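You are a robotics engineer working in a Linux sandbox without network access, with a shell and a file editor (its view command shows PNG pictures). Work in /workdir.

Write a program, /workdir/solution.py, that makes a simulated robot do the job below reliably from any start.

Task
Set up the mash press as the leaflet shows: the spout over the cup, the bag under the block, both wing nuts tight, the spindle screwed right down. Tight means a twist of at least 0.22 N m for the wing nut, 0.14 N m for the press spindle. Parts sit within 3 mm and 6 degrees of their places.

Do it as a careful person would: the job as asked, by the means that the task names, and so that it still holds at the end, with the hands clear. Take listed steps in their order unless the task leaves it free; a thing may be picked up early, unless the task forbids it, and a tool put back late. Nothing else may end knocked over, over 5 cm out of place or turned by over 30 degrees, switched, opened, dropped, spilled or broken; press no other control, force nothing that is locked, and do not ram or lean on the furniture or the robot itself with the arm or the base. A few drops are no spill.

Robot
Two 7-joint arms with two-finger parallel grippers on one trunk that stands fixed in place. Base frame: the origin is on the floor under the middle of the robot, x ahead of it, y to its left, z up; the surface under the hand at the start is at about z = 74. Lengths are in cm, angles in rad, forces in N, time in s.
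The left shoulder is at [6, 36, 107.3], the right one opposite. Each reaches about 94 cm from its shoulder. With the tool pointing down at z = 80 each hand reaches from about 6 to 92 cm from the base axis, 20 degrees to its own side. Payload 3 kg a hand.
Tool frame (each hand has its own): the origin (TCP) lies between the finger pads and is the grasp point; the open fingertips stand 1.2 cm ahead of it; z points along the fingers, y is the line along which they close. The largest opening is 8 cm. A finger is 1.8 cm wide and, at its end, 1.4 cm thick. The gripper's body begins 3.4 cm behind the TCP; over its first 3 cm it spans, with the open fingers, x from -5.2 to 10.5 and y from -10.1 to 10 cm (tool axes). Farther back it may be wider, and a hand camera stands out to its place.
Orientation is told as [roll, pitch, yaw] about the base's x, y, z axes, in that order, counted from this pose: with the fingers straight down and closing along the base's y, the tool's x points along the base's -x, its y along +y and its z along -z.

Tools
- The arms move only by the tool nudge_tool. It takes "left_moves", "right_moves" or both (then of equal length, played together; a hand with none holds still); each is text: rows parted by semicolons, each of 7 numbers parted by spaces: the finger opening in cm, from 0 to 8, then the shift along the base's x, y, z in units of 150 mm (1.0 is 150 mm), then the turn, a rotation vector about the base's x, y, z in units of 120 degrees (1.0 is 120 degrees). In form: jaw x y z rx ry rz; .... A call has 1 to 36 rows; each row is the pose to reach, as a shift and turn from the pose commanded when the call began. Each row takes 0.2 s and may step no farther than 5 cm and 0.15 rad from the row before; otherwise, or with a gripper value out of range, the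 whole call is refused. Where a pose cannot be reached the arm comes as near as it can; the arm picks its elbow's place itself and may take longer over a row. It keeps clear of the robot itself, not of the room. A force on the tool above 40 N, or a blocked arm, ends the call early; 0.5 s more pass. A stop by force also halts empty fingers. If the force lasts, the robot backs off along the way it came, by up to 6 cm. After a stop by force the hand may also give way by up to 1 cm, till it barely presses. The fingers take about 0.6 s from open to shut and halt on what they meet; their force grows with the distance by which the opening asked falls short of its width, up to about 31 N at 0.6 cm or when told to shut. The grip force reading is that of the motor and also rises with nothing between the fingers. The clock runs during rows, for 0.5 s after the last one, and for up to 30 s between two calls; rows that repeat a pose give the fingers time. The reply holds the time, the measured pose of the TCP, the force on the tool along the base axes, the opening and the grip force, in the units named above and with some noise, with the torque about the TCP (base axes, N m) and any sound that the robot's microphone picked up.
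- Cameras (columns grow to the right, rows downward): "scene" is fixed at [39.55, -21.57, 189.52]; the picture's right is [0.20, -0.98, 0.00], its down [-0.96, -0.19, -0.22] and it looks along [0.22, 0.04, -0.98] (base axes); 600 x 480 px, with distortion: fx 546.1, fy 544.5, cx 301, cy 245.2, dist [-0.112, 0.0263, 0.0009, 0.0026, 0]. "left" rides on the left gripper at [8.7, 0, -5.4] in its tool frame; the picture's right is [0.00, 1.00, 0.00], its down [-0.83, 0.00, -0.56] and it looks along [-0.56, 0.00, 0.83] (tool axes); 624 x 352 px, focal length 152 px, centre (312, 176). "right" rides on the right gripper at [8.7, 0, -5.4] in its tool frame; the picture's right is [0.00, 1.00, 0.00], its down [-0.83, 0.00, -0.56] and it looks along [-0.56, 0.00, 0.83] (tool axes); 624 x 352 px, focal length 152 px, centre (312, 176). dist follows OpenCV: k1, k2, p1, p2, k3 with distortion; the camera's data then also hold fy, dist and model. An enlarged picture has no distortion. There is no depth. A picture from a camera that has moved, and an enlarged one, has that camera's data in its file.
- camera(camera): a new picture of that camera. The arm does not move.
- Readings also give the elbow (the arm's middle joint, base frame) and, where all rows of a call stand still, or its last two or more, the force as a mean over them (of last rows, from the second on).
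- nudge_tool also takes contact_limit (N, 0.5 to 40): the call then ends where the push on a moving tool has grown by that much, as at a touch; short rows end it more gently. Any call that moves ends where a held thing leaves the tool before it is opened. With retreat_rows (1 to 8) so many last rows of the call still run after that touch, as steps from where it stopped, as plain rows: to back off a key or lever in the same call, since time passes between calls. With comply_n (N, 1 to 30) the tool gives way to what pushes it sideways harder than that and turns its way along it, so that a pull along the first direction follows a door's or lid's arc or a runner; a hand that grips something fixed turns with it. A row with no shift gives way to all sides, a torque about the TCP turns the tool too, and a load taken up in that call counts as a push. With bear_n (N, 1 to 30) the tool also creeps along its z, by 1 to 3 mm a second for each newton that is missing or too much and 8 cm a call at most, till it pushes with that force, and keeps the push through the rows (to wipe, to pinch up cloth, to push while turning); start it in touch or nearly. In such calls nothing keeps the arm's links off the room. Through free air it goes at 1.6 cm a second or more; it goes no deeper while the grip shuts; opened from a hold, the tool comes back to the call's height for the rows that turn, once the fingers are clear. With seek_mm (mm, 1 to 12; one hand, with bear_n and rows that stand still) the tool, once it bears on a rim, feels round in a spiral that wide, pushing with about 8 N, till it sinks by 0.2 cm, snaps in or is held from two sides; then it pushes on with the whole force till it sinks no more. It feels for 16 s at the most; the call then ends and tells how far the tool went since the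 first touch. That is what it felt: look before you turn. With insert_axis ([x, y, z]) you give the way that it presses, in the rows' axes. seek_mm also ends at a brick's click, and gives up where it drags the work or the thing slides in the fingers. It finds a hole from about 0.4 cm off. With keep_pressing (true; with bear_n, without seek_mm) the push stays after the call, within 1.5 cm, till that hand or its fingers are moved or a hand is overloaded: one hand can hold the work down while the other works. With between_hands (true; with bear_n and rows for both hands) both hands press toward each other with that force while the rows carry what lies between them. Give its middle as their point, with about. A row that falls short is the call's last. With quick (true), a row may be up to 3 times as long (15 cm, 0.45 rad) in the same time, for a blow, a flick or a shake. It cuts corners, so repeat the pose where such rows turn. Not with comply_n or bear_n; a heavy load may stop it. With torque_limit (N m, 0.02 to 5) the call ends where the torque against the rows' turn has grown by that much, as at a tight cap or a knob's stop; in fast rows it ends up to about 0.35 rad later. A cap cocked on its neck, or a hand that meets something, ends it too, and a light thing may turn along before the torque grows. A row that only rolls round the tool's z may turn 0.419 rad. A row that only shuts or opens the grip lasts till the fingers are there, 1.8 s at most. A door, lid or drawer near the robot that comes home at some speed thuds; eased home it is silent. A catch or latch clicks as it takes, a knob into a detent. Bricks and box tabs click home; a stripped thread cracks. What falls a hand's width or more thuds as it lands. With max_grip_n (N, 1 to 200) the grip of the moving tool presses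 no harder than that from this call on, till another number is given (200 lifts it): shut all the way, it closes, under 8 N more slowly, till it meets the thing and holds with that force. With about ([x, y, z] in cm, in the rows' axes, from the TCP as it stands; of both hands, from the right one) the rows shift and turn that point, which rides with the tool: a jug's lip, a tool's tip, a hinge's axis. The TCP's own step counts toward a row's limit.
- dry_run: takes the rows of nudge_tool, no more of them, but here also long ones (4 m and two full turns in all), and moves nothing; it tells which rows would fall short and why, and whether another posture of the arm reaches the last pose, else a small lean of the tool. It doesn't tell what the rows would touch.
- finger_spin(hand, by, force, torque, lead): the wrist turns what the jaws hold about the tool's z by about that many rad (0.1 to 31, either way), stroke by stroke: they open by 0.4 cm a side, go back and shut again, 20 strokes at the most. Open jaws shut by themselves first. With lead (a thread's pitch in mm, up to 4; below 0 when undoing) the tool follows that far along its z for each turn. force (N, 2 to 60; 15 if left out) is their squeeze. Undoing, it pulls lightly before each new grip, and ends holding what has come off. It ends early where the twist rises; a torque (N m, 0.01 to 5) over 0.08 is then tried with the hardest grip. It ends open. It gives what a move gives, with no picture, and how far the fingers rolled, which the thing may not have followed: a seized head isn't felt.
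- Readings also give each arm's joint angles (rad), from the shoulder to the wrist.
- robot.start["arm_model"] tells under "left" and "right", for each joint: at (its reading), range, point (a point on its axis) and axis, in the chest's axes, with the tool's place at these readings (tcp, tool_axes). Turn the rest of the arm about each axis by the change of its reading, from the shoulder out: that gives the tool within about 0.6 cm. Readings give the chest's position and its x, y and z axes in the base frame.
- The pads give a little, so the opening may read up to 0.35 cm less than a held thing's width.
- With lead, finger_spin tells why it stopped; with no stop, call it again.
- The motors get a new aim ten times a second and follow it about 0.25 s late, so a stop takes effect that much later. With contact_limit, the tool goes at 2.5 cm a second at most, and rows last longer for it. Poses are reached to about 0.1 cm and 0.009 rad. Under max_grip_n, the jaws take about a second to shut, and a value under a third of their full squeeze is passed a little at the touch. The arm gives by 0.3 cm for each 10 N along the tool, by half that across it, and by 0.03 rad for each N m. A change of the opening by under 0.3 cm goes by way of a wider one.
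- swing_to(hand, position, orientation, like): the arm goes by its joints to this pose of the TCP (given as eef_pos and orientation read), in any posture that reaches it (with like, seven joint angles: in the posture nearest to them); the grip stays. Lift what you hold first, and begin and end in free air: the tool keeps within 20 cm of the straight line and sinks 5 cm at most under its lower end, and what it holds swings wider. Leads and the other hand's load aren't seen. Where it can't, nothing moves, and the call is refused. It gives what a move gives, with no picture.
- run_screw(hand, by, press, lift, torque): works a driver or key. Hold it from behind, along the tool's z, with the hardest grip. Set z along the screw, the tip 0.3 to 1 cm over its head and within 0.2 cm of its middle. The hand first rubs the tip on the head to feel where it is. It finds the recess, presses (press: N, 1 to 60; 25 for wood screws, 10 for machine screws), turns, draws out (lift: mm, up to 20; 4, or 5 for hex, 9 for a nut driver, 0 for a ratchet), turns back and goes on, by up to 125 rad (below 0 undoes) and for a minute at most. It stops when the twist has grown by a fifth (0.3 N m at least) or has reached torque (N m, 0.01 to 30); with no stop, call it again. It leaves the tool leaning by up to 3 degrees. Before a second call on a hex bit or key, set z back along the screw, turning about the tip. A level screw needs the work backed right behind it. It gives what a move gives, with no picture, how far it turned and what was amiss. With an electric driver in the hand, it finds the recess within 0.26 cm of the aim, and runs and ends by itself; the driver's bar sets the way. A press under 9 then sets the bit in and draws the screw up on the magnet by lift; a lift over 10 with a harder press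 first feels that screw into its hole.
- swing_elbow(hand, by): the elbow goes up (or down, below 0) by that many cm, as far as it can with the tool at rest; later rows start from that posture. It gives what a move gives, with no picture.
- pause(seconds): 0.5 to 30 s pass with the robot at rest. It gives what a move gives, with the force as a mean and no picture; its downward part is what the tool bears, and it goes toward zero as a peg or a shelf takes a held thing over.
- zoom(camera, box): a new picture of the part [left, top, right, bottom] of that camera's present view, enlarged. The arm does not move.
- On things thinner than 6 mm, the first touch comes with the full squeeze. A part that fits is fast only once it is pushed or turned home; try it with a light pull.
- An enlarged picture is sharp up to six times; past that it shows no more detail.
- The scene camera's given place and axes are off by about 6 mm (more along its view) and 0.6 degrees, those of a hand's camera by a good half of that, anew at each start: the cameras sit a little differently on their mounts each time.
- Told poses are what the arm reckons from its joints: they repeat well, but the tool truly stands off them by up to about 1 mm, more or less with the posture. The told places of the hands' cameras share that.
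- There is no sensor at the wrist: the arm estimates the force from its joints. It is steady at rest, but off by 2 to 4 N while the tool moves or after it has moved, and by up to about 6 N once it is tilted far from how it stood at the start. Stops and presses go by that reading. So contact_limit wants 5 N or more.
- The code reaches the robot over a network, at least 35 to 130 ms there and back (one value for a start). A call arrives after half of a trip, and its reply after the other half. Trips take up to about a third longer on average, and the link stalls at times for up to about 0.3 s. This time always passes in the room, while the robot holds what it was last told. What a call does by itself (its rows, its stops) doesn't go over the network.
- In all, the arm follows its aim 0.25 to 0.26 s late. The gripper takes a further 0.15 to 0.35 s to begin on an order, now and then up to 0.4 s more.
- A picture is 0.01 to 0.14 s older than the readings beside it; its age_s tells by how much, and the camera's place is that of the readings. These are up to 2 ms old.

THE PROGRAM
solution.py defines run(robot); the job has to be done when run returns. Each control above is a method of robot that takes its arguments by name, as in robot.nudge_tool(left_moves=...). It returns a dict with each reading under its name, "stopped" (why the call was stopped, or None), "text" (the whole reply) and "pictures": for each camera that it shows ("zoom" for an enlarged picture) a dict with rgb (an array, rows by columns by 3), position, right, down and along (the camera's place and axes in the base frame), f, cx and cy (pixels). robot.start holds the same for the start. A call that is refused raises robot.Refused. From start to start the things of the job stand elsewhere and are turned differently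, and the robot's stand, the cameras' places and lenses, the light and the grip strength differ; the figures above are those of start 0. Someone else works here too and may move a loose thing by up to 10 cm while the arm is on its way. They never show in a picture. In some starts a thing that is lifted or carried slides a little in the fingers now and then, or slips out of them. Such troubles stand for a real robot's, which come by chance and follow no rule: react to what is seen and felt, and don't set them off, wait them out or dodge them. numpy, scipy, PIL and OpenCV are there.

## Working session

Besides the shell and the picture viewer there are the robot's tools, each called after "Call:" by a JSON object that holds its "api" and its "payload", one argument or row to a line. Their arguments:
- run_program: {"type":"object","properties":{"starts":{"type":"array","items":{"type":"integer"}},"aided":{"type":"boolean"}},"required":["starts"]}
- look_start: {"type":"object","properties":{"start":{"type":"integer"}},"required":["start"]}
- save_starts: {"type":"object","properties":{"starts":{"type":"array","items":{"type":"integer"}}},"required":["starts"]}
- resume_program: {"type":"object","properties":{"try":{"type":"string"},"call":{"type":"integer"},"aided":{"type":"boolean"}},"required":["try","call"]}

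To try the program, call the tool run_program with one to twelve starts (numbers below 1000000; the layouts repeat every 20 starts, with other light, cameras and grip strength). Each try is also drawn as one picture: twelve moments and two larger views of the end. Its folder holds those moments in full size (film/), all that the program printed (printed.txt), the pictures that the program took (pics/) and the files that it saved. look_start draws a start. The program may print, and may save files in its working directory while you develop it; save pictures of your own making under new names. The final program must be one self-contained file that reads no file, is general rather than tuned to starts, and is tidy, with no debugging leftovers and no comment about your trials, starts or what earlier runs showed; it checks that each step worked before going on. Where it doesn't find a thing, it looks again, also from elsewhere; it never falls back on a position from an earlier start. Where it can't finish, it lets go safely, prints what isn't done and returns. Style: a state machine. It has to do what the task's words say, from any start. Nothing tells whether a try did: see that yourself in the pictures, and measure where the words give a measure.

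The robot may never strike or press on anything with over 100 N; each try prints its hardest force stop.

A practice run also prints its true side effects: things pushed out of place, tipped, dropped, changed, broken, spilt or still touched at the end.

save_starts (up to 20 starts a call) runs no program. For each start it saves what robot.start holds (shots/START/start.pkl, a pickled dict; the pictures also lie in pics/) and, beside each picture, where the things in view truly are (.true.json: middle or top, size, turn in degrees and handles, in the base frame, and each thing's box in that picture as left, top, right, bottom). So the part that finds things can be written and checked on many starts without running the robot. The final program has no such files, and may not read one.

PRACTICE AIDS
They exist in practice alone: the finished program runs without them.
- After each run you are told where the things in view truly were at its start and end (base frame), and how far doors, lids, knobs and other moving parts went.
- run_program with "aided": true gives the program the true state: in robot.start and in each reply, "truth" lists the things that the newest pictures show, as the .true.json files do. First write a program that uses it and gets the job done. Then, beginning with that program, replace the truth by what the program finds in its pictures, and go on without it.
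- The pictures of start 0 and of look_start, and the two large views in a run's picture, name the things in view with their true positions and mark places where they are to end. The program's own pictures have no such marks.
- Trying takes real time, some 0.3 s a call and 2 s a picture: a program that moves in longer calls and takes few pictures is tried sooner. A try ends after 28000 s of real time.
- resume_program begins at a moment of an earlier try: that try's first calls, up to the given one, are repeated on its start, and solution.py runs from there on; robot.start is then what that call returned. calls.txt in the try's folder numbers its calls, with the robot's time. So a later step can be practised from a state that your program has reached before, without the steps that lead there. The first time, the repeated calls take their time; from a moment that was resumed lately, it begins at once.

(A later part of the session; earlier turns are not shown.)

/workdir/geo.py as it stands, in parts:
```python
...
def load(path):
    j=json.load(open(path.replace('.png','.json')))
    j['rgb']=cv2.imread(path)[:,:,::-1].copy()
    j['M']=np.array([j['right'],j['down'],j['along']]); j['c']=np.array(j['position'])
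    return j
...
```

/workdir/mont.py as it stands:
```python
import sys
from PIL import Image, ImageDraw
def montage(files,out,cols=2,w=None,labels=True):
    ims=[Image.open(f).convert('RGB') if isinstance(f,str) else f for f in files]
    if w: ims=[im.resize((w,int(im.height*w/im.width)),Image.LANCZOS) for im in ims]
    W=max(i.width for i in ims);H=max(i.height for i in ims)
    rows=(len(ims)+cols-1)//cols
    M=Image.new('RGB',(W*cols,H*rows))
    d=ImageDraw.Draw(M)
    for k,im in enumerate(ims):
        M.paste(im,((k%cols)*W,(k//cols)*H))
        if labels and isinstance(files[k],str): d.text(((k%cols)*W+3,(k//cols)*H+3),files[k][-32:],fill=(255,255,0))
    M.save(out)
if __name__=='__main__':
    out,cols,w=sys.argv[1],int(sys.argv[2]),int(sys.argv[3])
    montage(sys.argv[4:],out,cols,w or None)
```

View /workdir/tmp/a.png

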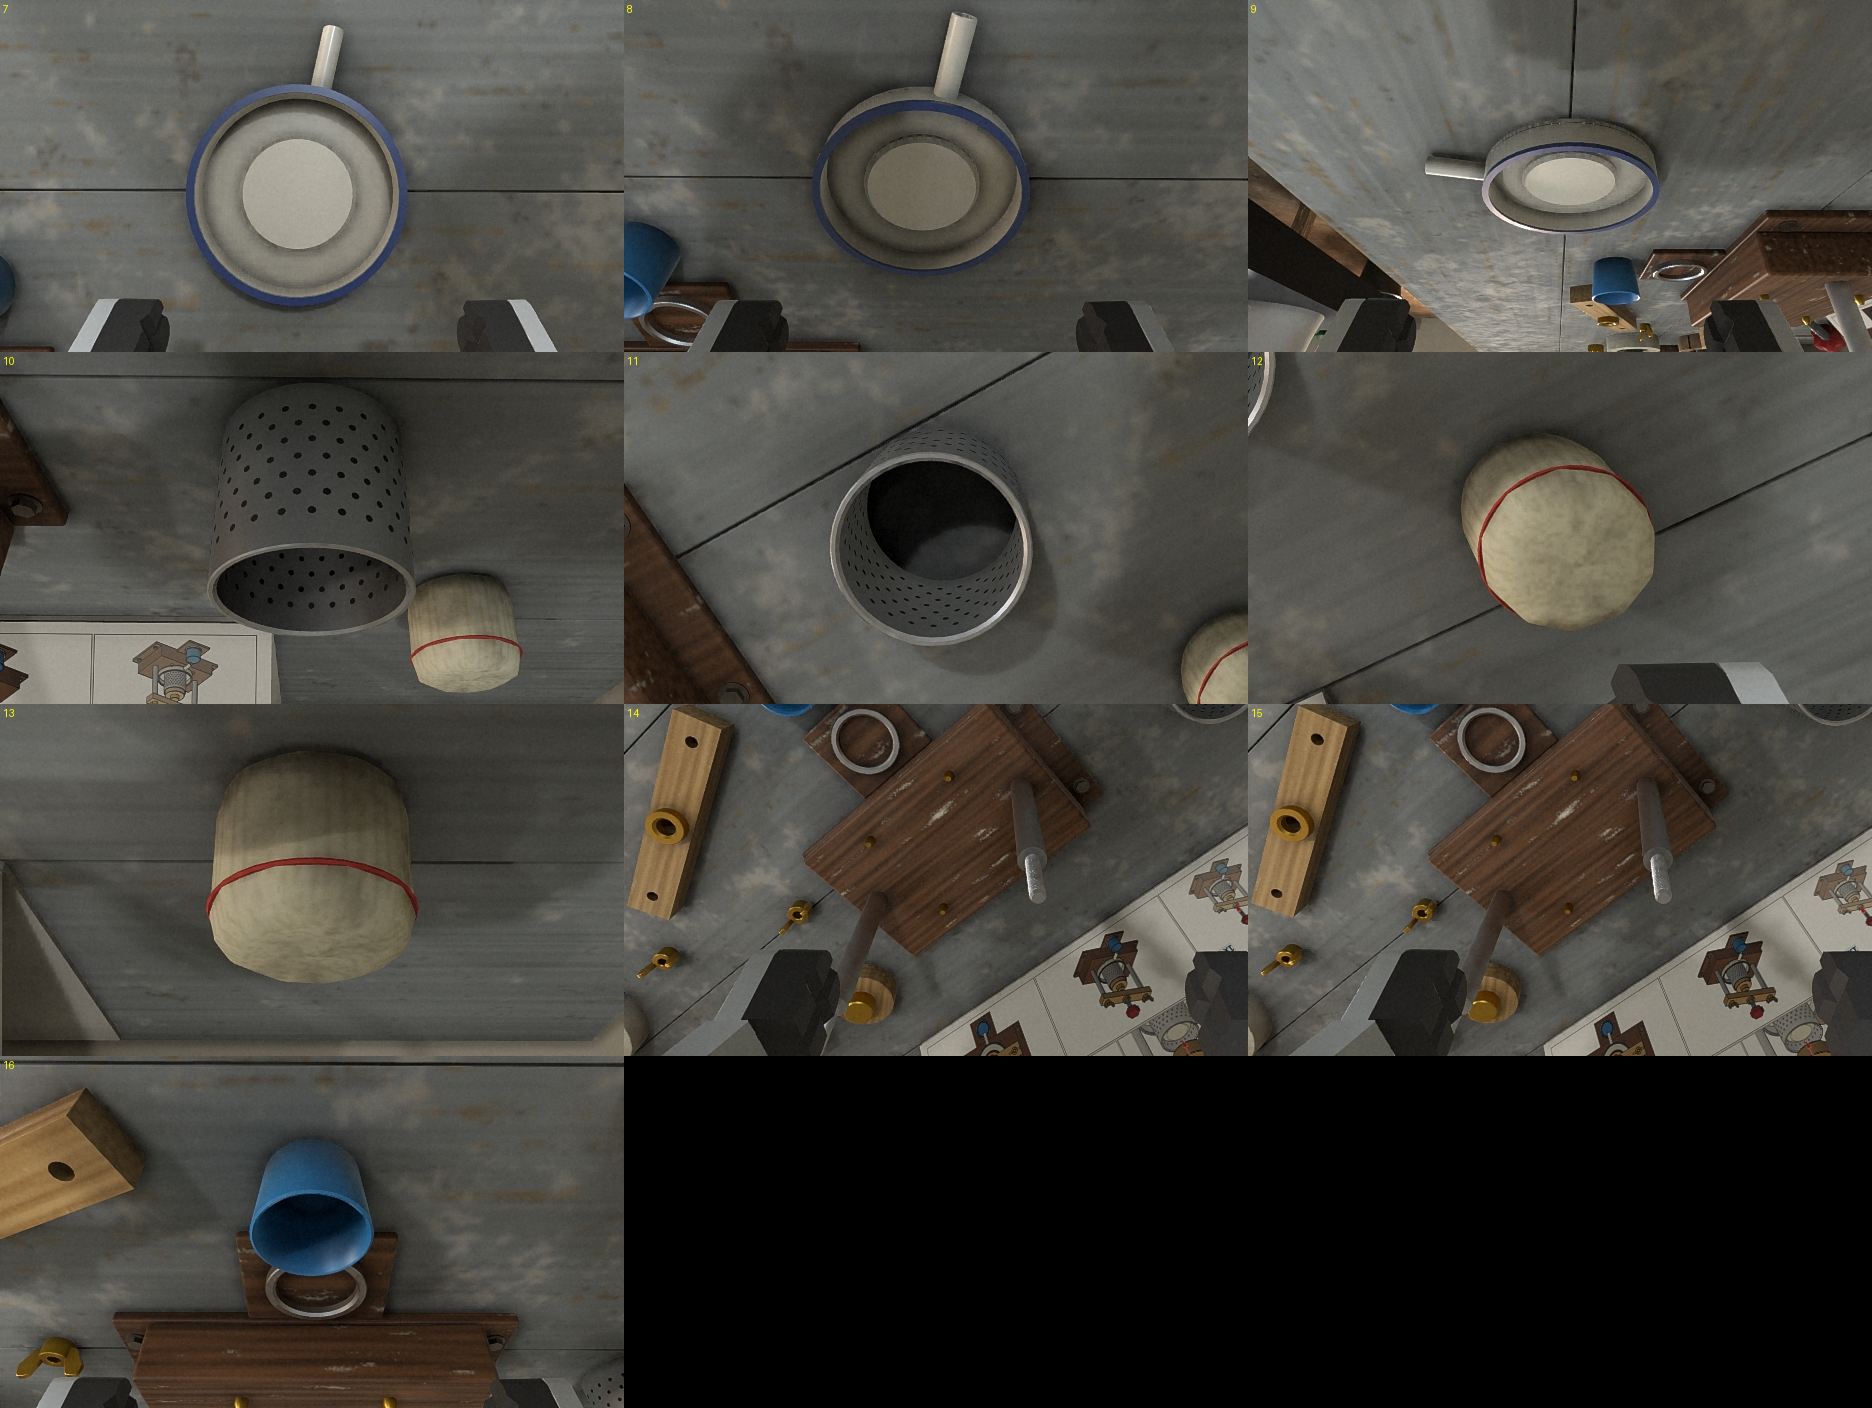

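View /workdir/tmp/b.png

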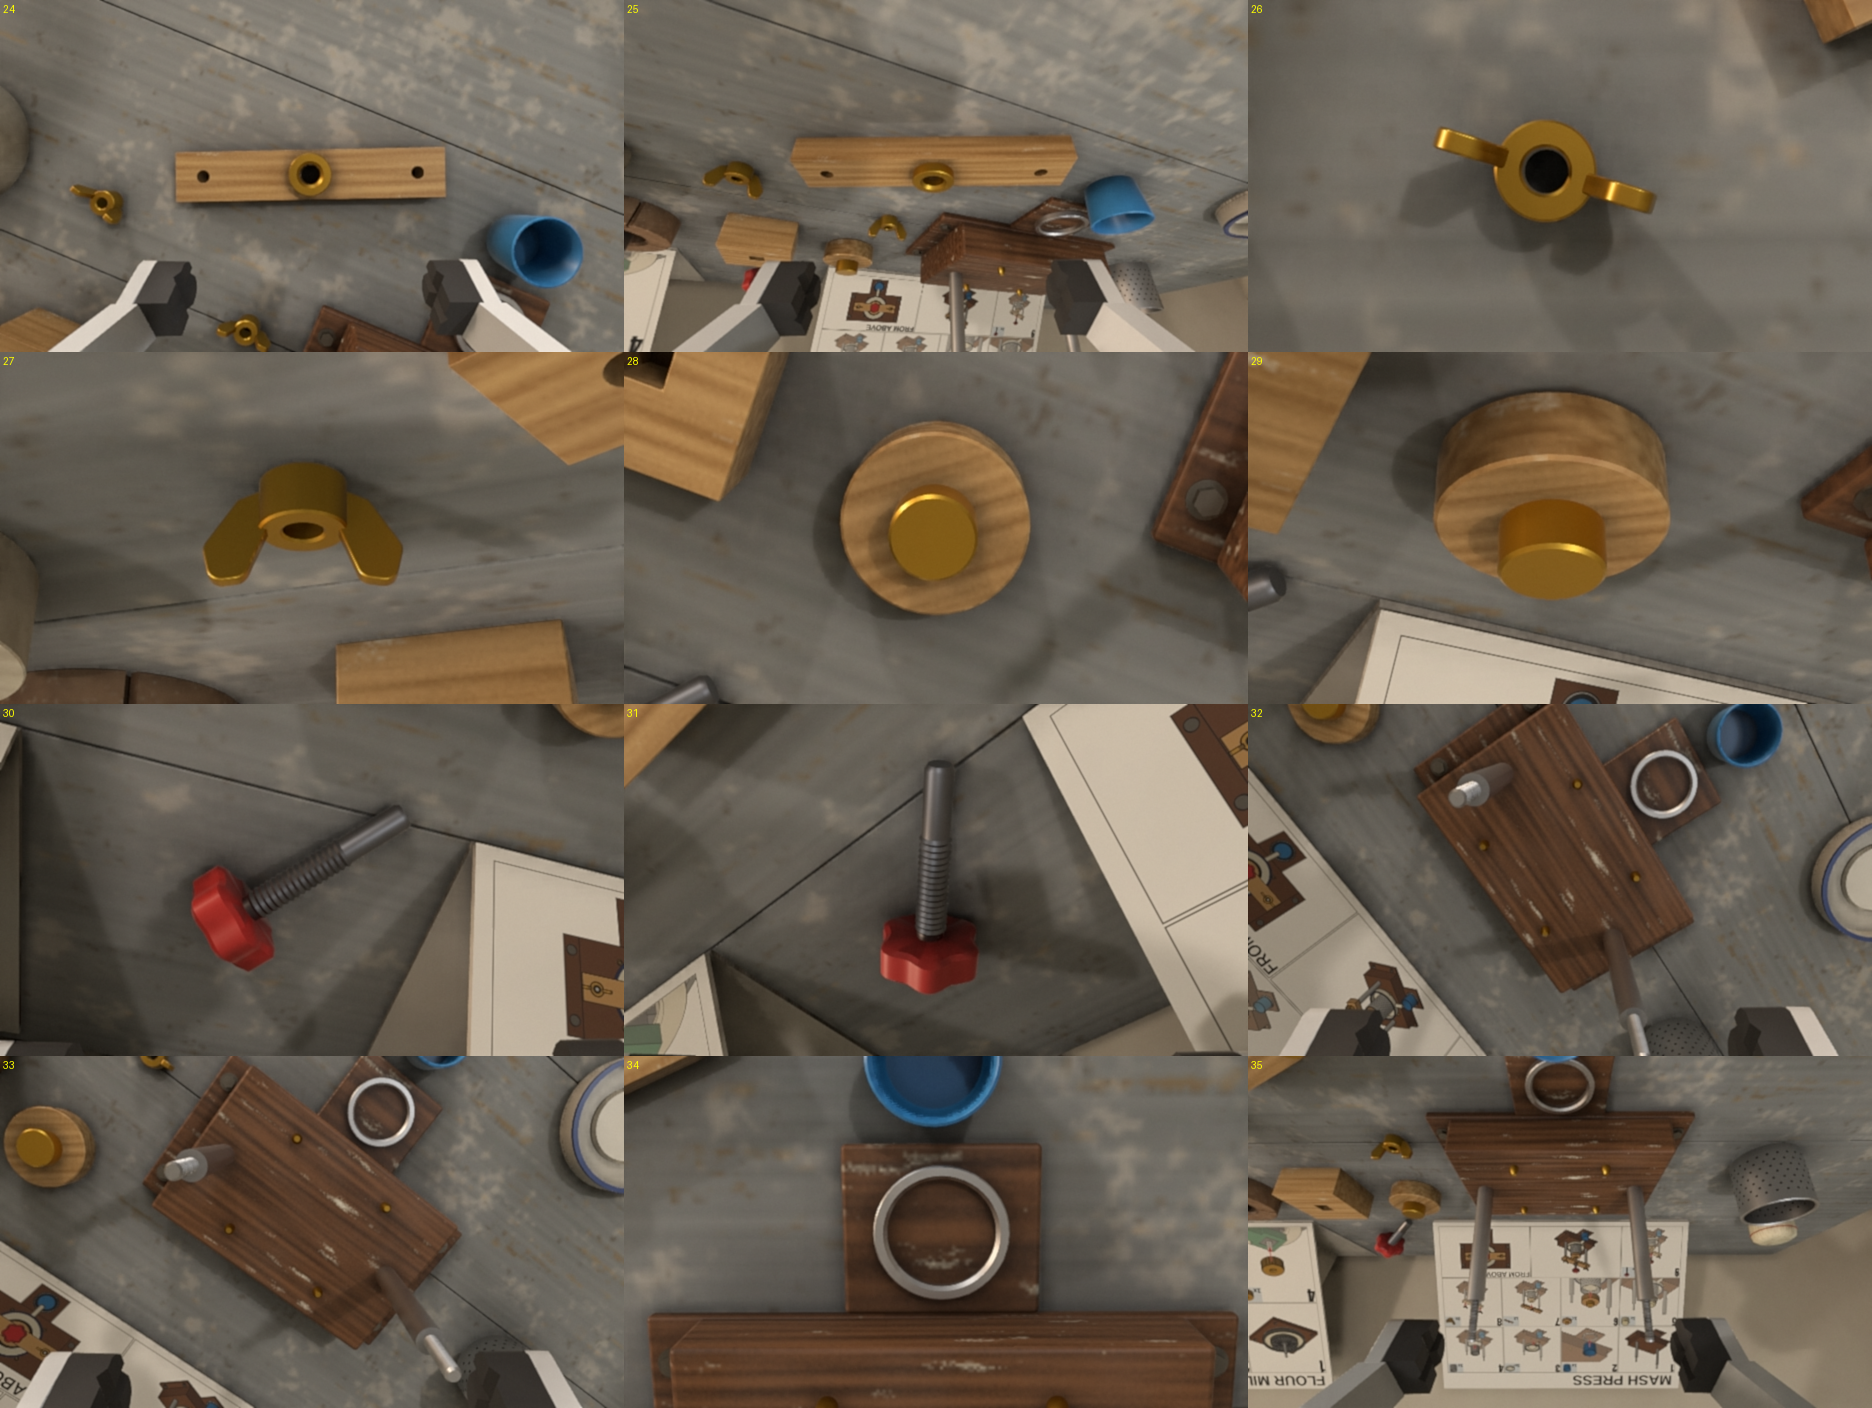

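```bash
cd /workdir; cat > calib_test.py <<'EOF'
import pickle,sys,time
import numpy as np, cv2
from scipy.optimize import least_squares
from scipy.spatial.transform import Rotation as Rot
L=pickle.load(open(sys.argv[1] if len(sys.argv)>1 else 'runs/006_start0/log.pkl','rb'))
def cam(l,x):
    M=np.array([l['right'],l['down'],l['along']]); c=np.array(l['position'])
    u,_,vt=np.linalg.svd(M); M=u@vt
    return c+x[:3]@M, Rot.from_rotvec(x[3:6]).as_matrix()@M, l['f']*(1+x[7])
def proj(l,x,P):
    c,M,f=cam(l,x); v=(P-c)@M.T
    return np.stack([l['cx']+f*v[...,0]/v[...,2],l['cy']+f*v[...,1]/v[...,2]],-1)
def hit(l,x,uv,z):
    c,M,f=cam(l,x); d=np.stack([(uv[:,0]-l['cx'])/f,(uv[:,1]-l['cy'])/f,np.ones(len(uv))],-1)@M
    return c+d*((z-c[2])/d[:,2])[:,None]
RES=0.1;N=400
for hand,ctr in (('left',(52,12)),('right',(50,-38))):
    V=[l for l in L if l['hand']==hand and l['name']=='cal']
    x=np.zeros(10)
    t=time.time()
    for rad in (16,4):
        g=(np.arange(N)-N/2)*RES
        P=np.stack([*np.meshgrid(ctr[0]+g,ctr[1]+g),np.full((N,N),74.+x[6])],-1)
        ims=[];ok=[]
        for l in V:
            uv=proj(l,x,P).astype(np.float32)-0.5+x[8:10].astype(np.float32)
            gr=np.log(cv2.cvtColor(l['rgb'],cv2.COLOR_RGB2GRAY).astype(np.float32)+10)
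            im=cv2.remap(gr,uv[...,0],uv[...,1],cv2.INTER_CUBIC)
            m=cv2.remap(np.ones_like(gr),uv[...,0],uv[...,1],cv2.INTER_LINEAR)>0.99
            ims.append(cv2.GaussianBlur(im,(0,0),1.0)-cv2.GaussianBlur(im,(0,0),5)); ok.append(m)
        obs=[];h=16
        for i in range(len(V)):
            for j in range(i+1,len(V)):
                A=[];B=[]
                for r in range(h+rad,N-h-rad,20):
                    for c in range(h+rad,N-h-rad,20):
                        if not ok[i][r-h:r+h,c-h:c+h].all() or not ok[j][r-h-rad:r+h+rad,c-h-rad:c+h+rad].all(): continue
                        s=cv2.matchTemplate(ims[j][r-h-rad:r+h+rad,c-h-rad:c+h+rad],ims[i][r-h:r+h,c-h:c+h],cv2.TM_CCOEFF_NORMED)
                        a,b=np.unravel_index(s.argmax(),s.shape)
                        if s[a,b]<0.75 or min(a,b)<1 or max(a,b)>2*rad-1: continue
                        H=np.array([[s[a,b+1]+s[a,b-1]-2*s[a,b],(s[a+1,b+1]+s[a-1,b-1]-s[a+1,b-1]-s[a-1,b+1])/4],[0,s[a+1,b]+s[a-1,b]-2*s[a,b]]]);H[1,0]=H[0,1]
                        if np.linalg.eigvalsh(-H)[0]<0.03: continue
                        d=-np.linalg.solve(H,[(s[a,b+1]-s[a,b-1])/2,(s[a+1,b]-s[a-1,b])/2])
                        p=P[r,c]-[RES/2,RES/2,0]
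                        A.append(p);B.append(p+[(b-rad+d[0])*RES,(a-rad+d[1])*RES,0])
                if A: obs.append((i,j,proj(V[i],x,np.array(A)),proj(V[j],x,np.array(B))))
        def res(y,full=False):
            y=np.r_[y,np.zeros(10-len(y))]
            R=[(hit(V[i],y,a,74+y[6])-hit(V[j],y,b,74+y[6]))[:,:2] for i,j,a,b in obs]
            return R if full else np.concatenate(R).ravel()
        for n in (8,7,6):
            s=least_squares(res,x[:n],loss='cauchy',f_scale=0.1 if rad>5 else 0.03)
            print(hand,n,np.round(s.x,4),len(s.fun)//2,np.median(abs(s.fun)))
        x=np.r_[s.x,np.zeros(10-n)]
    for (i,j,a,b),r in zip(obs,res(x,True)): print(i,j,len(r),np.round(np.median(r,0),3),np.round(np.median(abs(r-np.median(r,0))),3))
    print(time.time()-t)
    pickle.dump(x,open(f'tmp/cal_{hand}.pkl','wb'))
EOF
python3 calib_test.py
```

```text
left 8 [-0.0519 -0.1992  0.3957  0.0044 -0.0066  0.004   0.0119 -0.0045] 2746 0.02109857731198872
left 7 [-0.0526 -0.2144  0.3337  0.0051 -0.0066  0.0041  0.0034] 2746 0.02146002776038891
left 6 [-0.0532 -0.2145  0.3374  0.005  -0.0066  0.0041] 2746 0.021396768164576585
left 8 [-0.0443 -0.2076  0.3048  0.0044 -0.0063  0.0044  0.0043 -0.0036] 3080 0.019422360032955055
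left 7 [-0.047  -0.2186  0.263   0.0049 -0.0064  0.0045 -0.002 ] 3080 0.019471947809061252
left 6 [-0.0465 -0.2187  0.2597  0.0049 -0.0064  0.0044] 3080 0.01952646353685239
0 1 137 [-0.012  0.036] 0.013
0 2 119 [-0.024  0.027] 0.011
0 3 125 [-0.024  0.007] 0.013
0 4 111 [0.004 0.049] 0.009
0 5 132 [0.003 0.025] 0.011
0 6 123 [-0.01   0.024] 0.011
1 2 159 [-0.007 -0.006] 0.015
1 3 162 [-0.01  -0.032] 0.022
1 4 162 [0.022 0.019] 0.013
1 5 176 [ 0.016 -0.008] 0.012
1 6 159 [ 0.002 -0.009] 0.012
2 3 156 [ 0.005 -0.019] 0.015
2 4 175 [0.028 0.026] 0.014
2 5 148 [0.026 0.001] 0.014
2 6 165 [ 0.014 -0.001] 0.013
3 4 141 [0.024 0.049] 0.016
3 5 150 [0.024 0.023] 0.018
3 6 142 [0.003 0.02 ] 0.013
4 5 165 [-0.006 -0.022] 0.01
4 6 146 [-0.014 -0.027] 0.011
5 6 127 [-0.011 -0.004] 0.012
3.266026020050049
right 8 [ 0.1677  0.1558  0.1302  0.0036  0.0043 -0.005  -0.1191 -0.0033] 3073 0.02849289251280851
right 7 [ 0.1701  0.1437  0.0688  0.004   0.0043 -0.0051 -0.1242] 3073 0.028655700091462677
right 6 [ 0.2017  0.1278 -0.2762  0.0048  0.0051 -0.0067] 3073 0.03981412423682684
right 8 [ 0.1947  0.1072 -0.0281  0.0042  0.0049 -0.0064 -0.1214 -0.0064] 3300 0.024813295103069066
right 7 [ 0.2011  0.0771 -0.2066  0.0051  0.0051 -0.0062 -0.1317] 3300 0.025208675853992446
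right 6 [ 0.2518  0.0935 -0.4047  0.0055  0.0063 -0.0095] 3300 0.03543093153178667
0 1 170 [0.053 0.01 ] 0.013
0 2 134 [-0.01  -0.018] 0.008
0 3 162 [-0.026  0.027] 0.01
0 4 135 [ 0.052 -0.04 ] 0.019
0 5 166 [-0.002  0.063] 0.012
0 6 139 [-0.004  0.004] 0.006
1 2 155 [-0.06  -0.029] 0.01
1 3 182 [-0.078  0.02 ] 0.015
1 4 163 [ 0.004 -0.05 ] 0.014
1 5 185 [-0.054  0.054] 0.009
1 6 158 [-0.056 -0.005] 0.014
2 3 147 [-0.012  0.049] 0.014
2 4 160 [ 0.063 -0.012] 0.012
2 5 144 [0.006 0.084] 0.008
2 6 155 [0.005 0.026] 0.01
3 4 141 [ 0.074 -0.071] 0.023
3 5 171 [0.019 0.033] 0.015
3 6 154 [ 0.015 -0.02 ] 0.014
4 5 183 [-0.061  0.11 ] 0.016
4 6 151 [-0.058  0.044] 0.022
5 6 145 [-0.001 -0.053] 0.013
3.2220284938812256
```

```bash
cd /workdir; cat > meas.py <<'EOF'
import pickle,sys
import numpy as np, cv2
from scipy.optimize import least_squares
from scipy.spatial.transform import Rotation as Rot
from scipy.ndimage import map_coordinates
from mont import *
L=pickle.load(open('runs/006_start0/log.pkl','rb'))
X={'left':np.r_[-0.047,-0.2186,0.263,0.0049,-0.0064,0.0045],'right':np.r_[0.18,0.12,0.0,0.0042,0.0047,-0.0056]}
def cam(i):
    l=L[i];x=X[l['hand']]
    M=np.array([l['right'],l['down'],l['along']]); c=np.array(l['position'])
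    u,_,vt=np.linalg.svd(M); M=u@vt
    return c+x[:3]@M, Rot.from_rotvec(x[3:6]).as_matrix()@M, l['f']
def proj(i,P):
    l=L[i];c,M,f=cam(i); v=(P-c)@M.T
    return np.stack([l['cx']+f*v[...,0]/v[...,2],l['cy']+f*v[...,1]/v[...,2]],-1)-0.5
def ray(i,u,v):
    l=L[i];c,M,f=cam(i); d=np.array([(u+.5-l['cx'])/f,(v+.5-l['cy'])/f,1])@M; return c,d/np.linalg.norm(d)
def hit(i,u,v,z):
    c,d=ray(i,u,v); return c+d*(z-c[2])/d[2]
def tri(*obs):
    A=np.zeros((3,3));b=np.zeros(3)
    for o in obs:
        c,d=ray(*o);P=np.eye(3)-np.outer(d,d);A+=P;b+=P@c
    return np.round(np.linalg.solve(A,b),2)
def circ(x,y,z,r,a0=0,a1=2*np.pi,n=60):
    a=np.linspace(a0,a1,n); return np.stack([x+r*np.cos(a),y+r*np.sin(a),z+0*a],-1)
def near(i,x,y,z,r,w=1.3,far=False):
    c=cam(i)[0]; a=np.arctan2(c[1]-y,c[0]-x)+np.pi*far; return circ(x,y,z,r,a-w,a+w,30)
def line(a,b,n=30): return np.linspace(np.array(a,float),np.array(b,float),n)
def sides(i,x,y,z0,z1,r0,r1=None):
    r1=r1 or r0
    c=cam(i)[0]; a=np.arctan2(c[1]-y,c[0]-x); D=np.hypot(c[0]-x,c[1]-y)
    k=(r1-r0)/(z1-z0); rc=r0+k*(c[2]-z0)
    if rc>=D: return []
    w=np.arccos(rc/D)
    return [line([x+r0*np.cos(a+s*w),y+r0*np.sin(a+s*w),z0],[x+r1*np.cos(a+s*w),y+r1*np.sin(a+s*w),z1],20) for s in(1,-1)]
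def fit(views,model,p0,free=None,ranges=(8,5,3,2,2),out='tmp/a.png',scale=2,crop=True):
    names=list(p0); free=free or names; p=dict(p0)
    sh={i:np.zeros(2) for i in views}
    ims={i:cv2.GaussianBlur(np.log(L[i]['rgb'].astype(np.float32)+15),(0,0),0.8) for i in views}
    for rg in ranges:
        T={}
        for i in views:
            uv=[];nn=[]
            for cvv in model(i,**p):
                q=proj(i,cvv)+sh[i]; t=np.gradient(q,axis=0); t/=np.linalg.norm(t,axis=1)[:,None]+1e-9
                uv.append(q);nn.append(t[:,::-1]*[1,-1])
            uv=np.concatenate(uv);nn=np.concatenate(nn)
            s=np.arange(-rg-.5,rg+.51,.25); Q=uv[:,None]+nn[:,None]*s[None,:,None]
            pr=np.stack([map_coordinates(ims[i][...,k],[Q[...,1],Q[...,0]],order=3,mode='nearest') for k in range(3)],-1)
            g=np.linalg.norm(pr[:,4:]-pr[:,:-4],axis=-1); k=g.argmax(1); w=np.minimum(g.max(1)/0.08,1)*(k>0)*(k<g.shape[1]-1)
            T[i]=(uv+nn*s[2:-2][k][:,None],nn,w)
        def res(v):
            q=dict(p,**dict(zip(free,v))); R=[]
            for k,i in enumerate(views):
                s=v[len(free)+2*k:len(free)+2*k+2]
                uv=np.concatenate([proj(i,c) for c in model(i,**q)])+s
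                if len(uv)!=len(T[i][0]): return np.ones(nres)*100
                R.append(((uv-T[i][0])*T[i][1]).sum(1)*T[i][2]); R.append(np.tile(s*0.1,8))
            return np.concatenate(R)
        nres=sum(len(T[i][0])+16 for i in views)
        s=least_squares(res,np.r_[[p[k] for k in free],np.concatenate([sh[i] for i in views])],loss='soft_l1',f_scale=0.5)
        p.update(zip(free,s.x)); 
        for k,i in enumerate(views): sh[i]=s.x[len(free)+2*k:len(free)+2*k+2]
    print({k:round(float(v),3) for k,v in p.items()},{i:np.round(v,1).tolist() for i,v in sh.items()},np.median(abs(s.fun)) if ranges else '') if ranges else None
    o=[]
    for i in views:
        allq=np.concatenate([proj(i,c)+sh[i] for c in model(i,**p)])
        lo=np.maximum(allq.min(0)-15,0).astype(int);hi=np.minimum(allq.max(0)+15,[624,352]).astype(int)
        sc=min(600/(hi-lo)[0],500/(hi-lo)[1])
        im=cv2.resize(L[i]['rgb'][lo[1]:hi[1],lo[0]:hi[0]],None,fx=sc,fy=sc,interpolation=cv2.INTER_CUBIC)
        for q in allq: cv2.circle(im,tuple((((q-lo+.5)*sc-.5)*16).astype(int)),12,(0,255,0),-1,cv2.LINE_AA,4)
        o.append(Image.fromarray(im))
    return o
EOF
cat > m1.py <<'EOF'
from meas import *
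o=[]
def pan(i,x,y,ro,ri,h,rd,hd,yaw,ls,rs,hs):
    u=np.array([np.cos(yaw),np.sin(yaw),0]);c=np.array([x,y,74+hs]); w=np.cross(u,cam(i)[0]-c); w/=np.linalg.norm(w)
    return [circ(x,y,74+h,ro),circ(x,y,74+h,ri),circ(x,y,74+hd,rd)]+[line(c+u*6+w*rs*s,c+u*ls+w*rs*s) for s in(1,-1)]+[line(c+u*ls+w*rs*.7,c+u*ls-w*rs*.7,8)]
print(hit(7,297,195,76),hit(7,333,27,74.8))
o+=fit([7,8,9],pan,dict(x=50.1,y=3.25,ro=5.5,ri=5.1,h=2,rd=2.9,hd=.8,yaw=np.radians(168),ls=8.9,rs=.55,hs=.8))
def barrel(i,x,y,ro,ri,h): return [circ(x,y,74+h,ro),circ(x,y,74+h,ri)]+sides(i,x,y,74.5,80,ro)
o+=fit([10,11],barrel,dict(x=73.6,y=9.4,ro=3.5,ri=3.25,h=6.6),ranges=(4,3,2,2))
def bag(i,x,y,rs,hs,r,rt,h): return [near(i,x,y,74+hs,rs)]+sides(i,x,y,75,78,r)+[near(i,x,y,74+h,rt,far=True,w=.9)]
o+=fit([12,13],bag,dict(x=86.4,y=17.8,rs=2.85,hs=4.2,r=2.8,rt=2.3,h=5.2))
def cup(i,x,y,ro,rb,h): return [circ(x,y,74+h,ro),near(i,x,y,74,rb,w=1)]+sides(i,x,y,74,74+h,rb,ro)
o+=fit([16],cup,dict(x=55.3,y=-14.2,ro=2.4,rb=2.2,h=3.6),free=['x','y','ro','rb'])
def block(i,x,y,r,h,rk,hk): return [near(i,x,y,74+h,r,w=2),circ(x,y,74+hk,rk)]+([near(i,x,y,74,r),near(i,x,y,74+h,rk)]+sides(i,x,y,74+h,74+hk,rk) if i==29 else [])
o+=fit([28,29],block,dict(x=80.3,y=-33.4,r=3.1,h=2.2,rk=1.35,hk=3.6))
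montage(o,'tmp/a.png',4,440)
EOF
python3 m1.py
```

```text
[50.25835159  3.33498049 76.        ] [41.50202028  5.15377156 74.8       ]
{'x': 50.142, 'y': 3.318, 'ro': 5.292, 'ri': 5.293, 'h': 1.127, 'rd': 2.924, 'hd': 0.358, 'yaw': 2.928, 'ls': 9.027, 'rs': 0.564, 'hs': 0.205} {7: [-0.8, 2.5], 8: [-0.2, 7.4], 9: [0.7, 8.5]} 0.25178134693012394
{'x': 73.611, 'y': 9.349, 'ro': 3.44, 'ri': 3.132, 'h': 6.696} {10: [0.9, -3.3], 11: [4.0, -0.6]} 0.25373738143429836
{'x': 86.508, 'y': 17.765, 'rs': 2.826, 'hs': 3.889, 'r': 2.838, 'rt': 2.533, 'h': 4.848} {12: [-2.0, -2.8], 13: [-0.2, 1.4]} 0.40870766011322573
{'x': 55.981, 'y': -13.819, 'ro': 2.387, 'rb': 2.168, 'h': 3.6} {16: [-9.2, -9.1]} 0.30446911785725916
{'x': 80.401, 'y': -33.52, 'r': 3.087, 'h': 2.023, 'rk': 1.385, 'hk': 3.305} {28: [0.9, -2.4], 29: [-0.9, 2.7]} 0.23677700715368052
```

View /workdir/tmp/a.png

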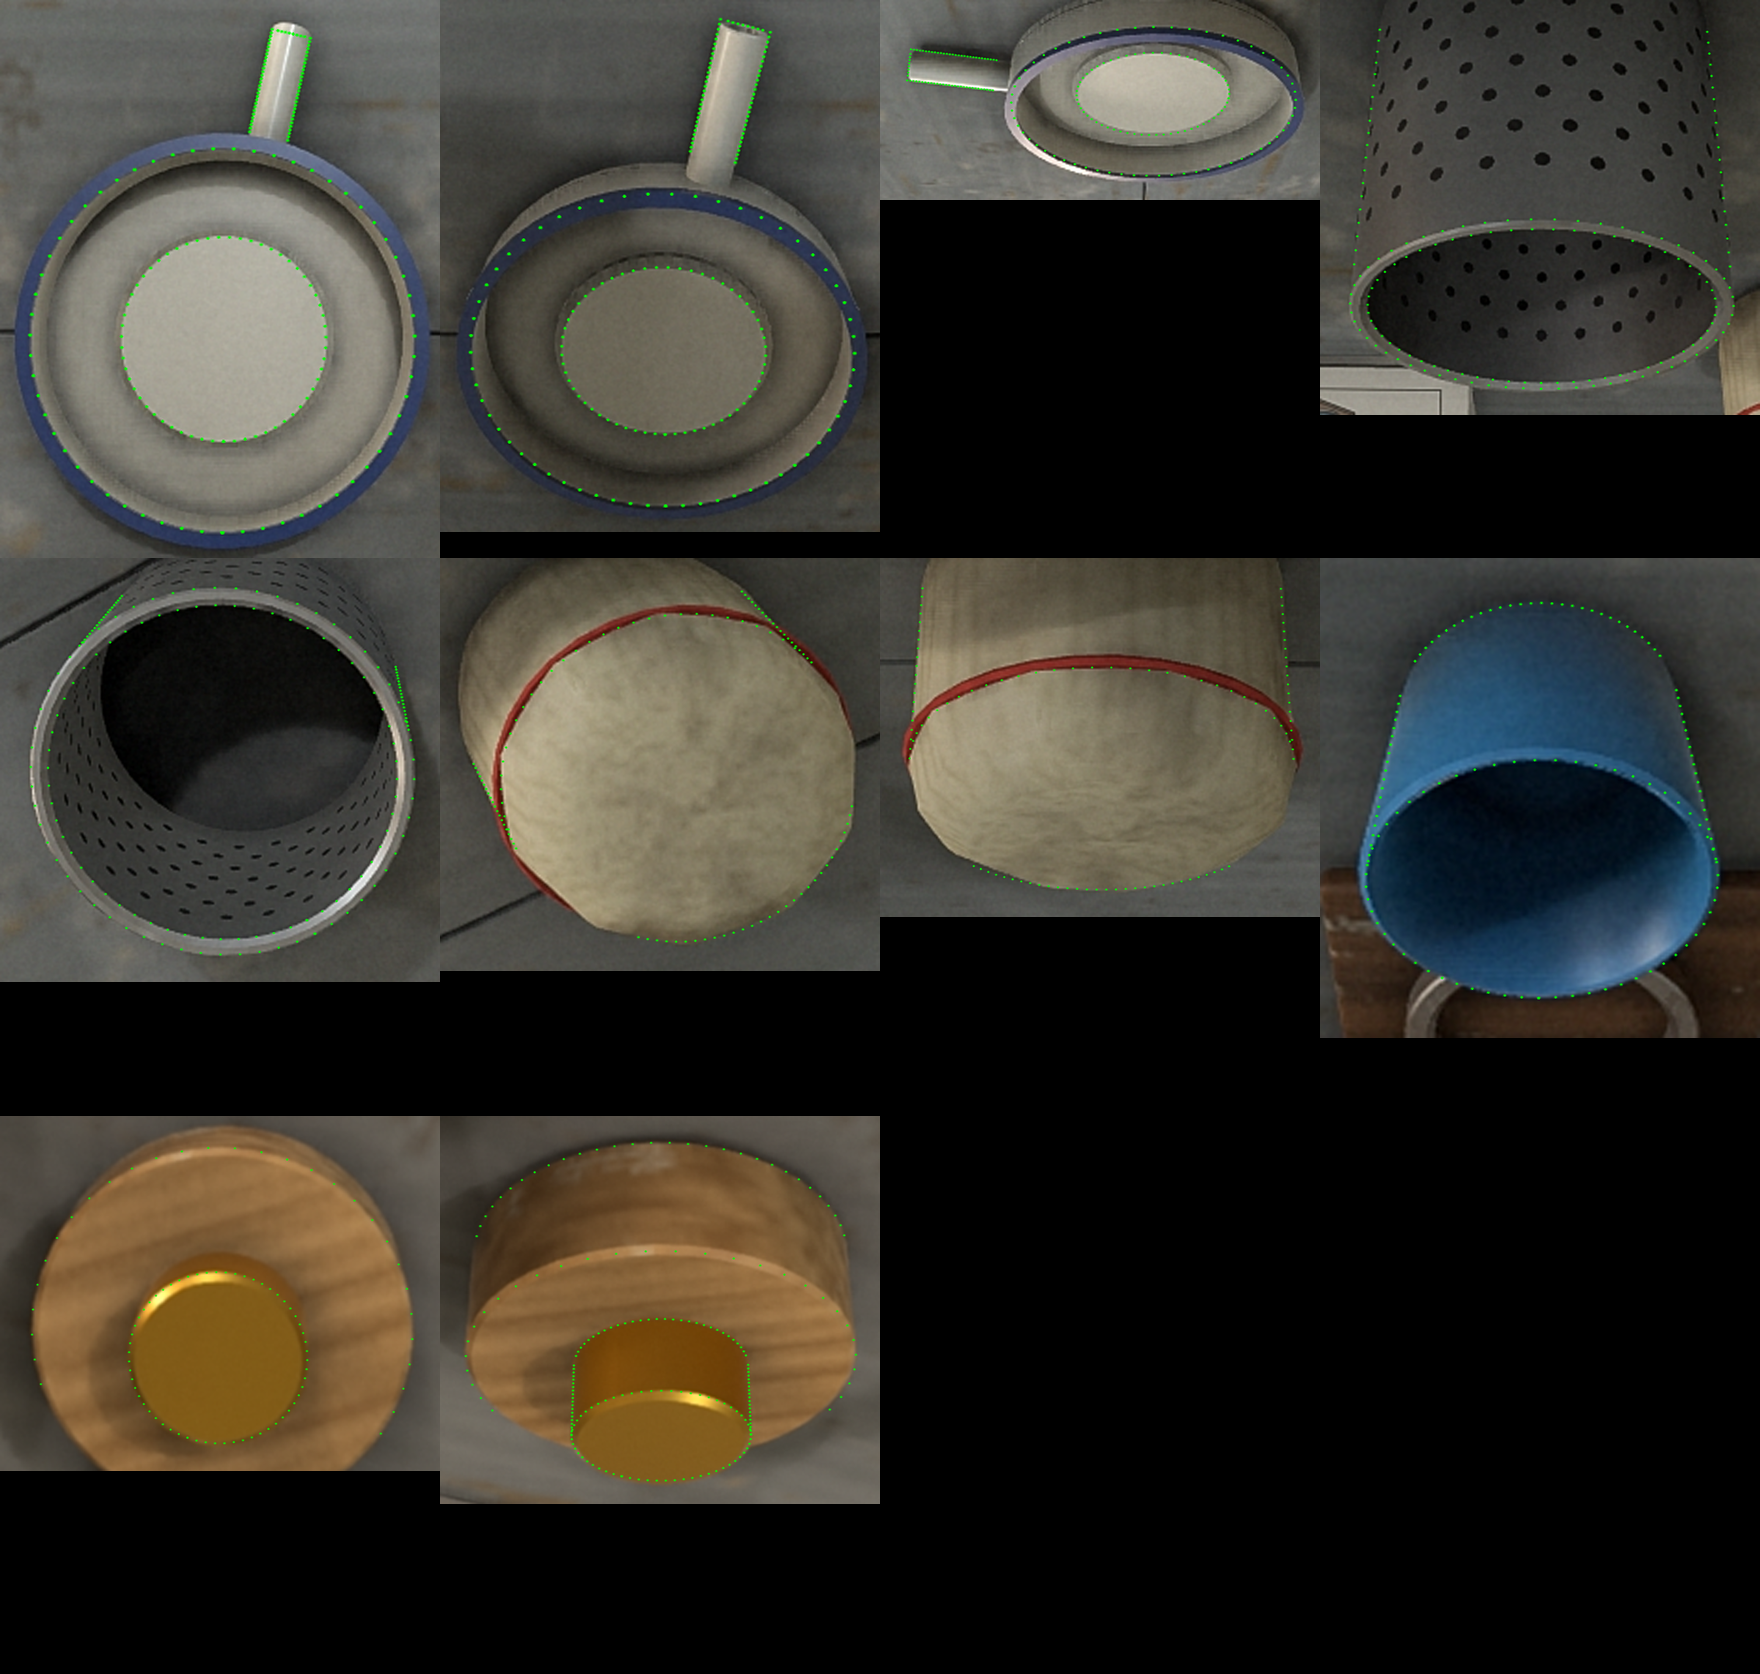

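```bash
cd /workdir; sed -i 's/np.tile(s\*0.1,8)/np.tile(s*0.5,8)/' meas.py; cat > m2.py <<'EOF'
from meas import *
o=[]
def pan(i,x,y,ri,h,rd,hd,yaw,ls,rs,hs):
    u=np.array([np.cos(yaw),np.sin(yaw),0]);c=np.array([x,y,74+hs]); w=np.cross(u,cam(i)[0]-c); w/=np.linalg.norm(w)
    return [circ(x,y,74+h,ri),circ(x,y,74+hd,rd)]+[line(c+u*6+w*rs*s,c+u*8.5+w*rs*s) for s in(1,-1)]
fit([7,8,9],pan,dict(x=50.22,y=3.3,ri=5.05,h=2,rd=2.85,hd=1.1,yaw=np.radians(168),ls=8.9,rs=.55,hs=.9),ranges=(3,2,2))
print('disc base', hit(8,922-624,135,74.4),hit(8,922-624,135,74.3), 'spout end',tri((7,333,27),(8,964-624,14),(9,1426-1248,166)))
def press(i,x,y,yaw,hb,a,b,sx,hs,ht,rp,rt,cx,ch,cro,cri):
    R=Rot.from_euler('z',yaw).as_matrix(); T=lambda *p: R@np.array(p)+[x,y,74]
    out=[]
    out+=[line(T(a,-b+3,hb),T(a,b-3,hb))] if i!=35 else [line(T(-a,-b+1,hb),T(-a,b-1,hb))]
    if i in(14,15): out+=[line(T(-a+1,-b,hb),T(-2,-b,hb)),line(T(-a,-b+1,hb),T(-a,0,hb))]
    if i in(32,33): out+=[line(T(-a+1,b,hb),T(-2,b,hb)),line(T(-a,b-1,hb),T(-a,5,hb))]
    for s in (1,-1):
        if i in (14,15) and s<0: continue
        p=T(0,s*sx,0)
        if i in(32,33) and s<0: out+=[near(i,p[0],p[1],74+hs,rp,w=1.2)]
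        else: out+=sides(i,p[0],p[1],74+hb+1,74+hs-.3,rp)+sides(i,p[0],p[1],74+hs+1,74+ht-.3,rt)
    p=T(-cx,0,0)
    out+=[circ(p[0],p[1],74+ch,cro),circ(p[0],p[1],74+ch,cri)]
    return out
o+=fit([14,32,33,35],press,dict(x=72,y=-14.2,yaw=0,hb=4.2,a=6.2,b=10,sx=7.8,hs=15.8,ht=19.1,rp=.8,rt=.4,cx=10,ch=1.1,cro=2.7,cri=2.2),ranges=(5,3,2,2))
print('shoulder', tri((14,1032-624,852-704),(35,1645-1248,1299-1056),(33,416,1325-1056)), 'tip',tri((14,1037-624,897-704),(35,1649-1248,1340-1056),(33,452,1374-1056)))
print('pegs',tri((14,949-624,777-704),(32,1637-1248,878-704),(33,387,1208-1056),(35,1605-1248,1173-1056)),tri((14,870-624,843-704),(32,1577-1248,785-704),(33,297,1139-1056),(35,1513-1248,1173-1056)),tri((14,943-624,910-704),(32,1483-1248,846-704),(33,229,1229-1056),(35,1523-1248,1213-1056)))
print('plate corners',tri((35,1427-1248,1113-1056),(34,650-624,1315-1056)),tri((35,1694-1248,1112-1056),(34,1238-624,1312-1056)), 'cup plate',hit(34,841-624,1144-1056,74.6),hit(34,1041-624,1144-1056,74.6))
def beam(i,x,y,yaw,h,l,w,sx,rh,rb,hb,ri):
    R=Rot.from_euler('z',yaw).as_matrix(); T=lambda *p: R@np.array(p)+[x,y,74]
    out=[line(T(-l,-w,h),T(-l,w,h),10),line(T(l,-w,h),T(l,w,h),10)]+[line(T(s*2.5,t*w,h),T(s*l,t*w,h),15) for s in(1,-1) for t in (1,-1)]
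    out+=[circ(*T(s*sx,0,h),rh,n=16) for s in(1,-1)]+[circ(*T(0,0,hb),rb,n=30),circ(*T(0,0,hb),ri,n=30)]
    return out
o+=fit([24,25],beam,dict(x=56.5,y=-31,yaw=np.radians(-66),h=2.0,l=9.8,w=1.8,sx=7.8,rh=.45,rb=1.45,hb=2.8,ri=.8),ranges=(3,2,2))
def nut(i,x,y,r,h,ri): return [circ(x,y,74+h,ri),near(i,x,y,74+h,r,far=True,w=1)]+([near(i,x,y,74,r,w=1),near(i,x,y,74+h,r,w=1)] if i==27 else [near(i,x,y,74+h,r,w=1.2,far=False)])
p=tri((26,1546-1248,171),(27,303,530-352)); print(p)
o+=fit([26,27],nut,dict(x=p[0],y=p[1],r=.95,h=p[2]-74,ri=.45),ranges=(5,3,2,2))
print('wing', [np.round(hit(27,u,v-352,z),2) for u,v,z in [(204,551,76),(403,550,76)]], tri((26,1438-1248,138),(27,204,551-352)), tri((26,1655-1248,201),(27,403,550-352)))
print('spindle tip',tri((30,403,814-704),(31,940-624,763-704)),'thread start',tri((30,343,854-704),(31,935-624,843-704)),'neck',tri((30,250,908-704),(31,932-624,938-704)))
montage(o,'tmp/a.png',4,440)
EOF
python3 m2.py
```

```text
{'x': 50.234, 'y': 3.317, 'ri': 5.035, 'h': 2.025, 'rd': 2.862, 'hd': 0.982, 'yaw': 2.93, 'ls': 280.639, 'rs': 0.551, 'hs': 0.819} {7: [-0.2, 0.1], 8: [0.0, -1.0], 9: [-0.7, -0.1]} 0.23087428959225154
disc base [47.23400274  3.3766283  74.4       ] [47.28729525  3.37349477 74.3       ] spout end [41.53  5.14 74.89]
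{'x': 72.206, 'y': -14.064, 'yaw': -0.001, 'hb': 4.168, 'a': 6.4, 'b': 9.933, 'sx': 7.784, 'hs': 15.627, 'ht': -176.639, 'rp': 0.795, 'rt': 0.381, 'cx': 9.948, 'ch': 0.935, 'cro': 2.717, 'cri': 2.176} {14: [0.4, -2.0], 32: [0.6, -0.7], 33: [0.2, -1.2], 35: [-0.9, -0.1]} 0.3730836150912407
shoulder [72.08 -6.54 89.39] tip [72.19 -6.34 93.31]
pegs [67.96 -9.82 79.05] [ 67.99 -18.24  78.98] [ 76.33 -18.29  79.07]
plate corners [ 65.73 -26.15  74.16] [65.73 -1.96 74.28] cup plate [ 58.66615658 -17.96133085  74.6       ] [ 58.72717351 -10.14568923  74.6       ]
{'x': 56.557, 'y': -31.107, 'yaw': -1.162, 'h': 1.862, 'l': 9.734, 'w': 1.816, 'sx': 7.748, 'rh': 0.403, 'rb': 1.462, 'hb': 2.518, 'ri': 0.654} {24: [0.5, 0.4], 25: [-0.7, 0.6]} 0.23691367171658595
[ 64.62 -44.93  75.11]
{'x': 64.618, 'y': -44.889, 'r': 0.939, 'h': 1.079, 'ri': 0.393} {26: [0.7, 1.1], 27: [-5.3, 2.1]} 0.2872924685560918
wing [array([ 63.19, -46.57,  76.  ]), array([ 64.38, -42.85,  76.  ])] [ 64.   -46.86  75.58] [ 65.18 -42.97  75.62]
spindle tip [ 89.41 -38.86  74.45] thread start [ 91.54 -41.02  75.55] neck [ 95.15 -44.34  76.15]
```

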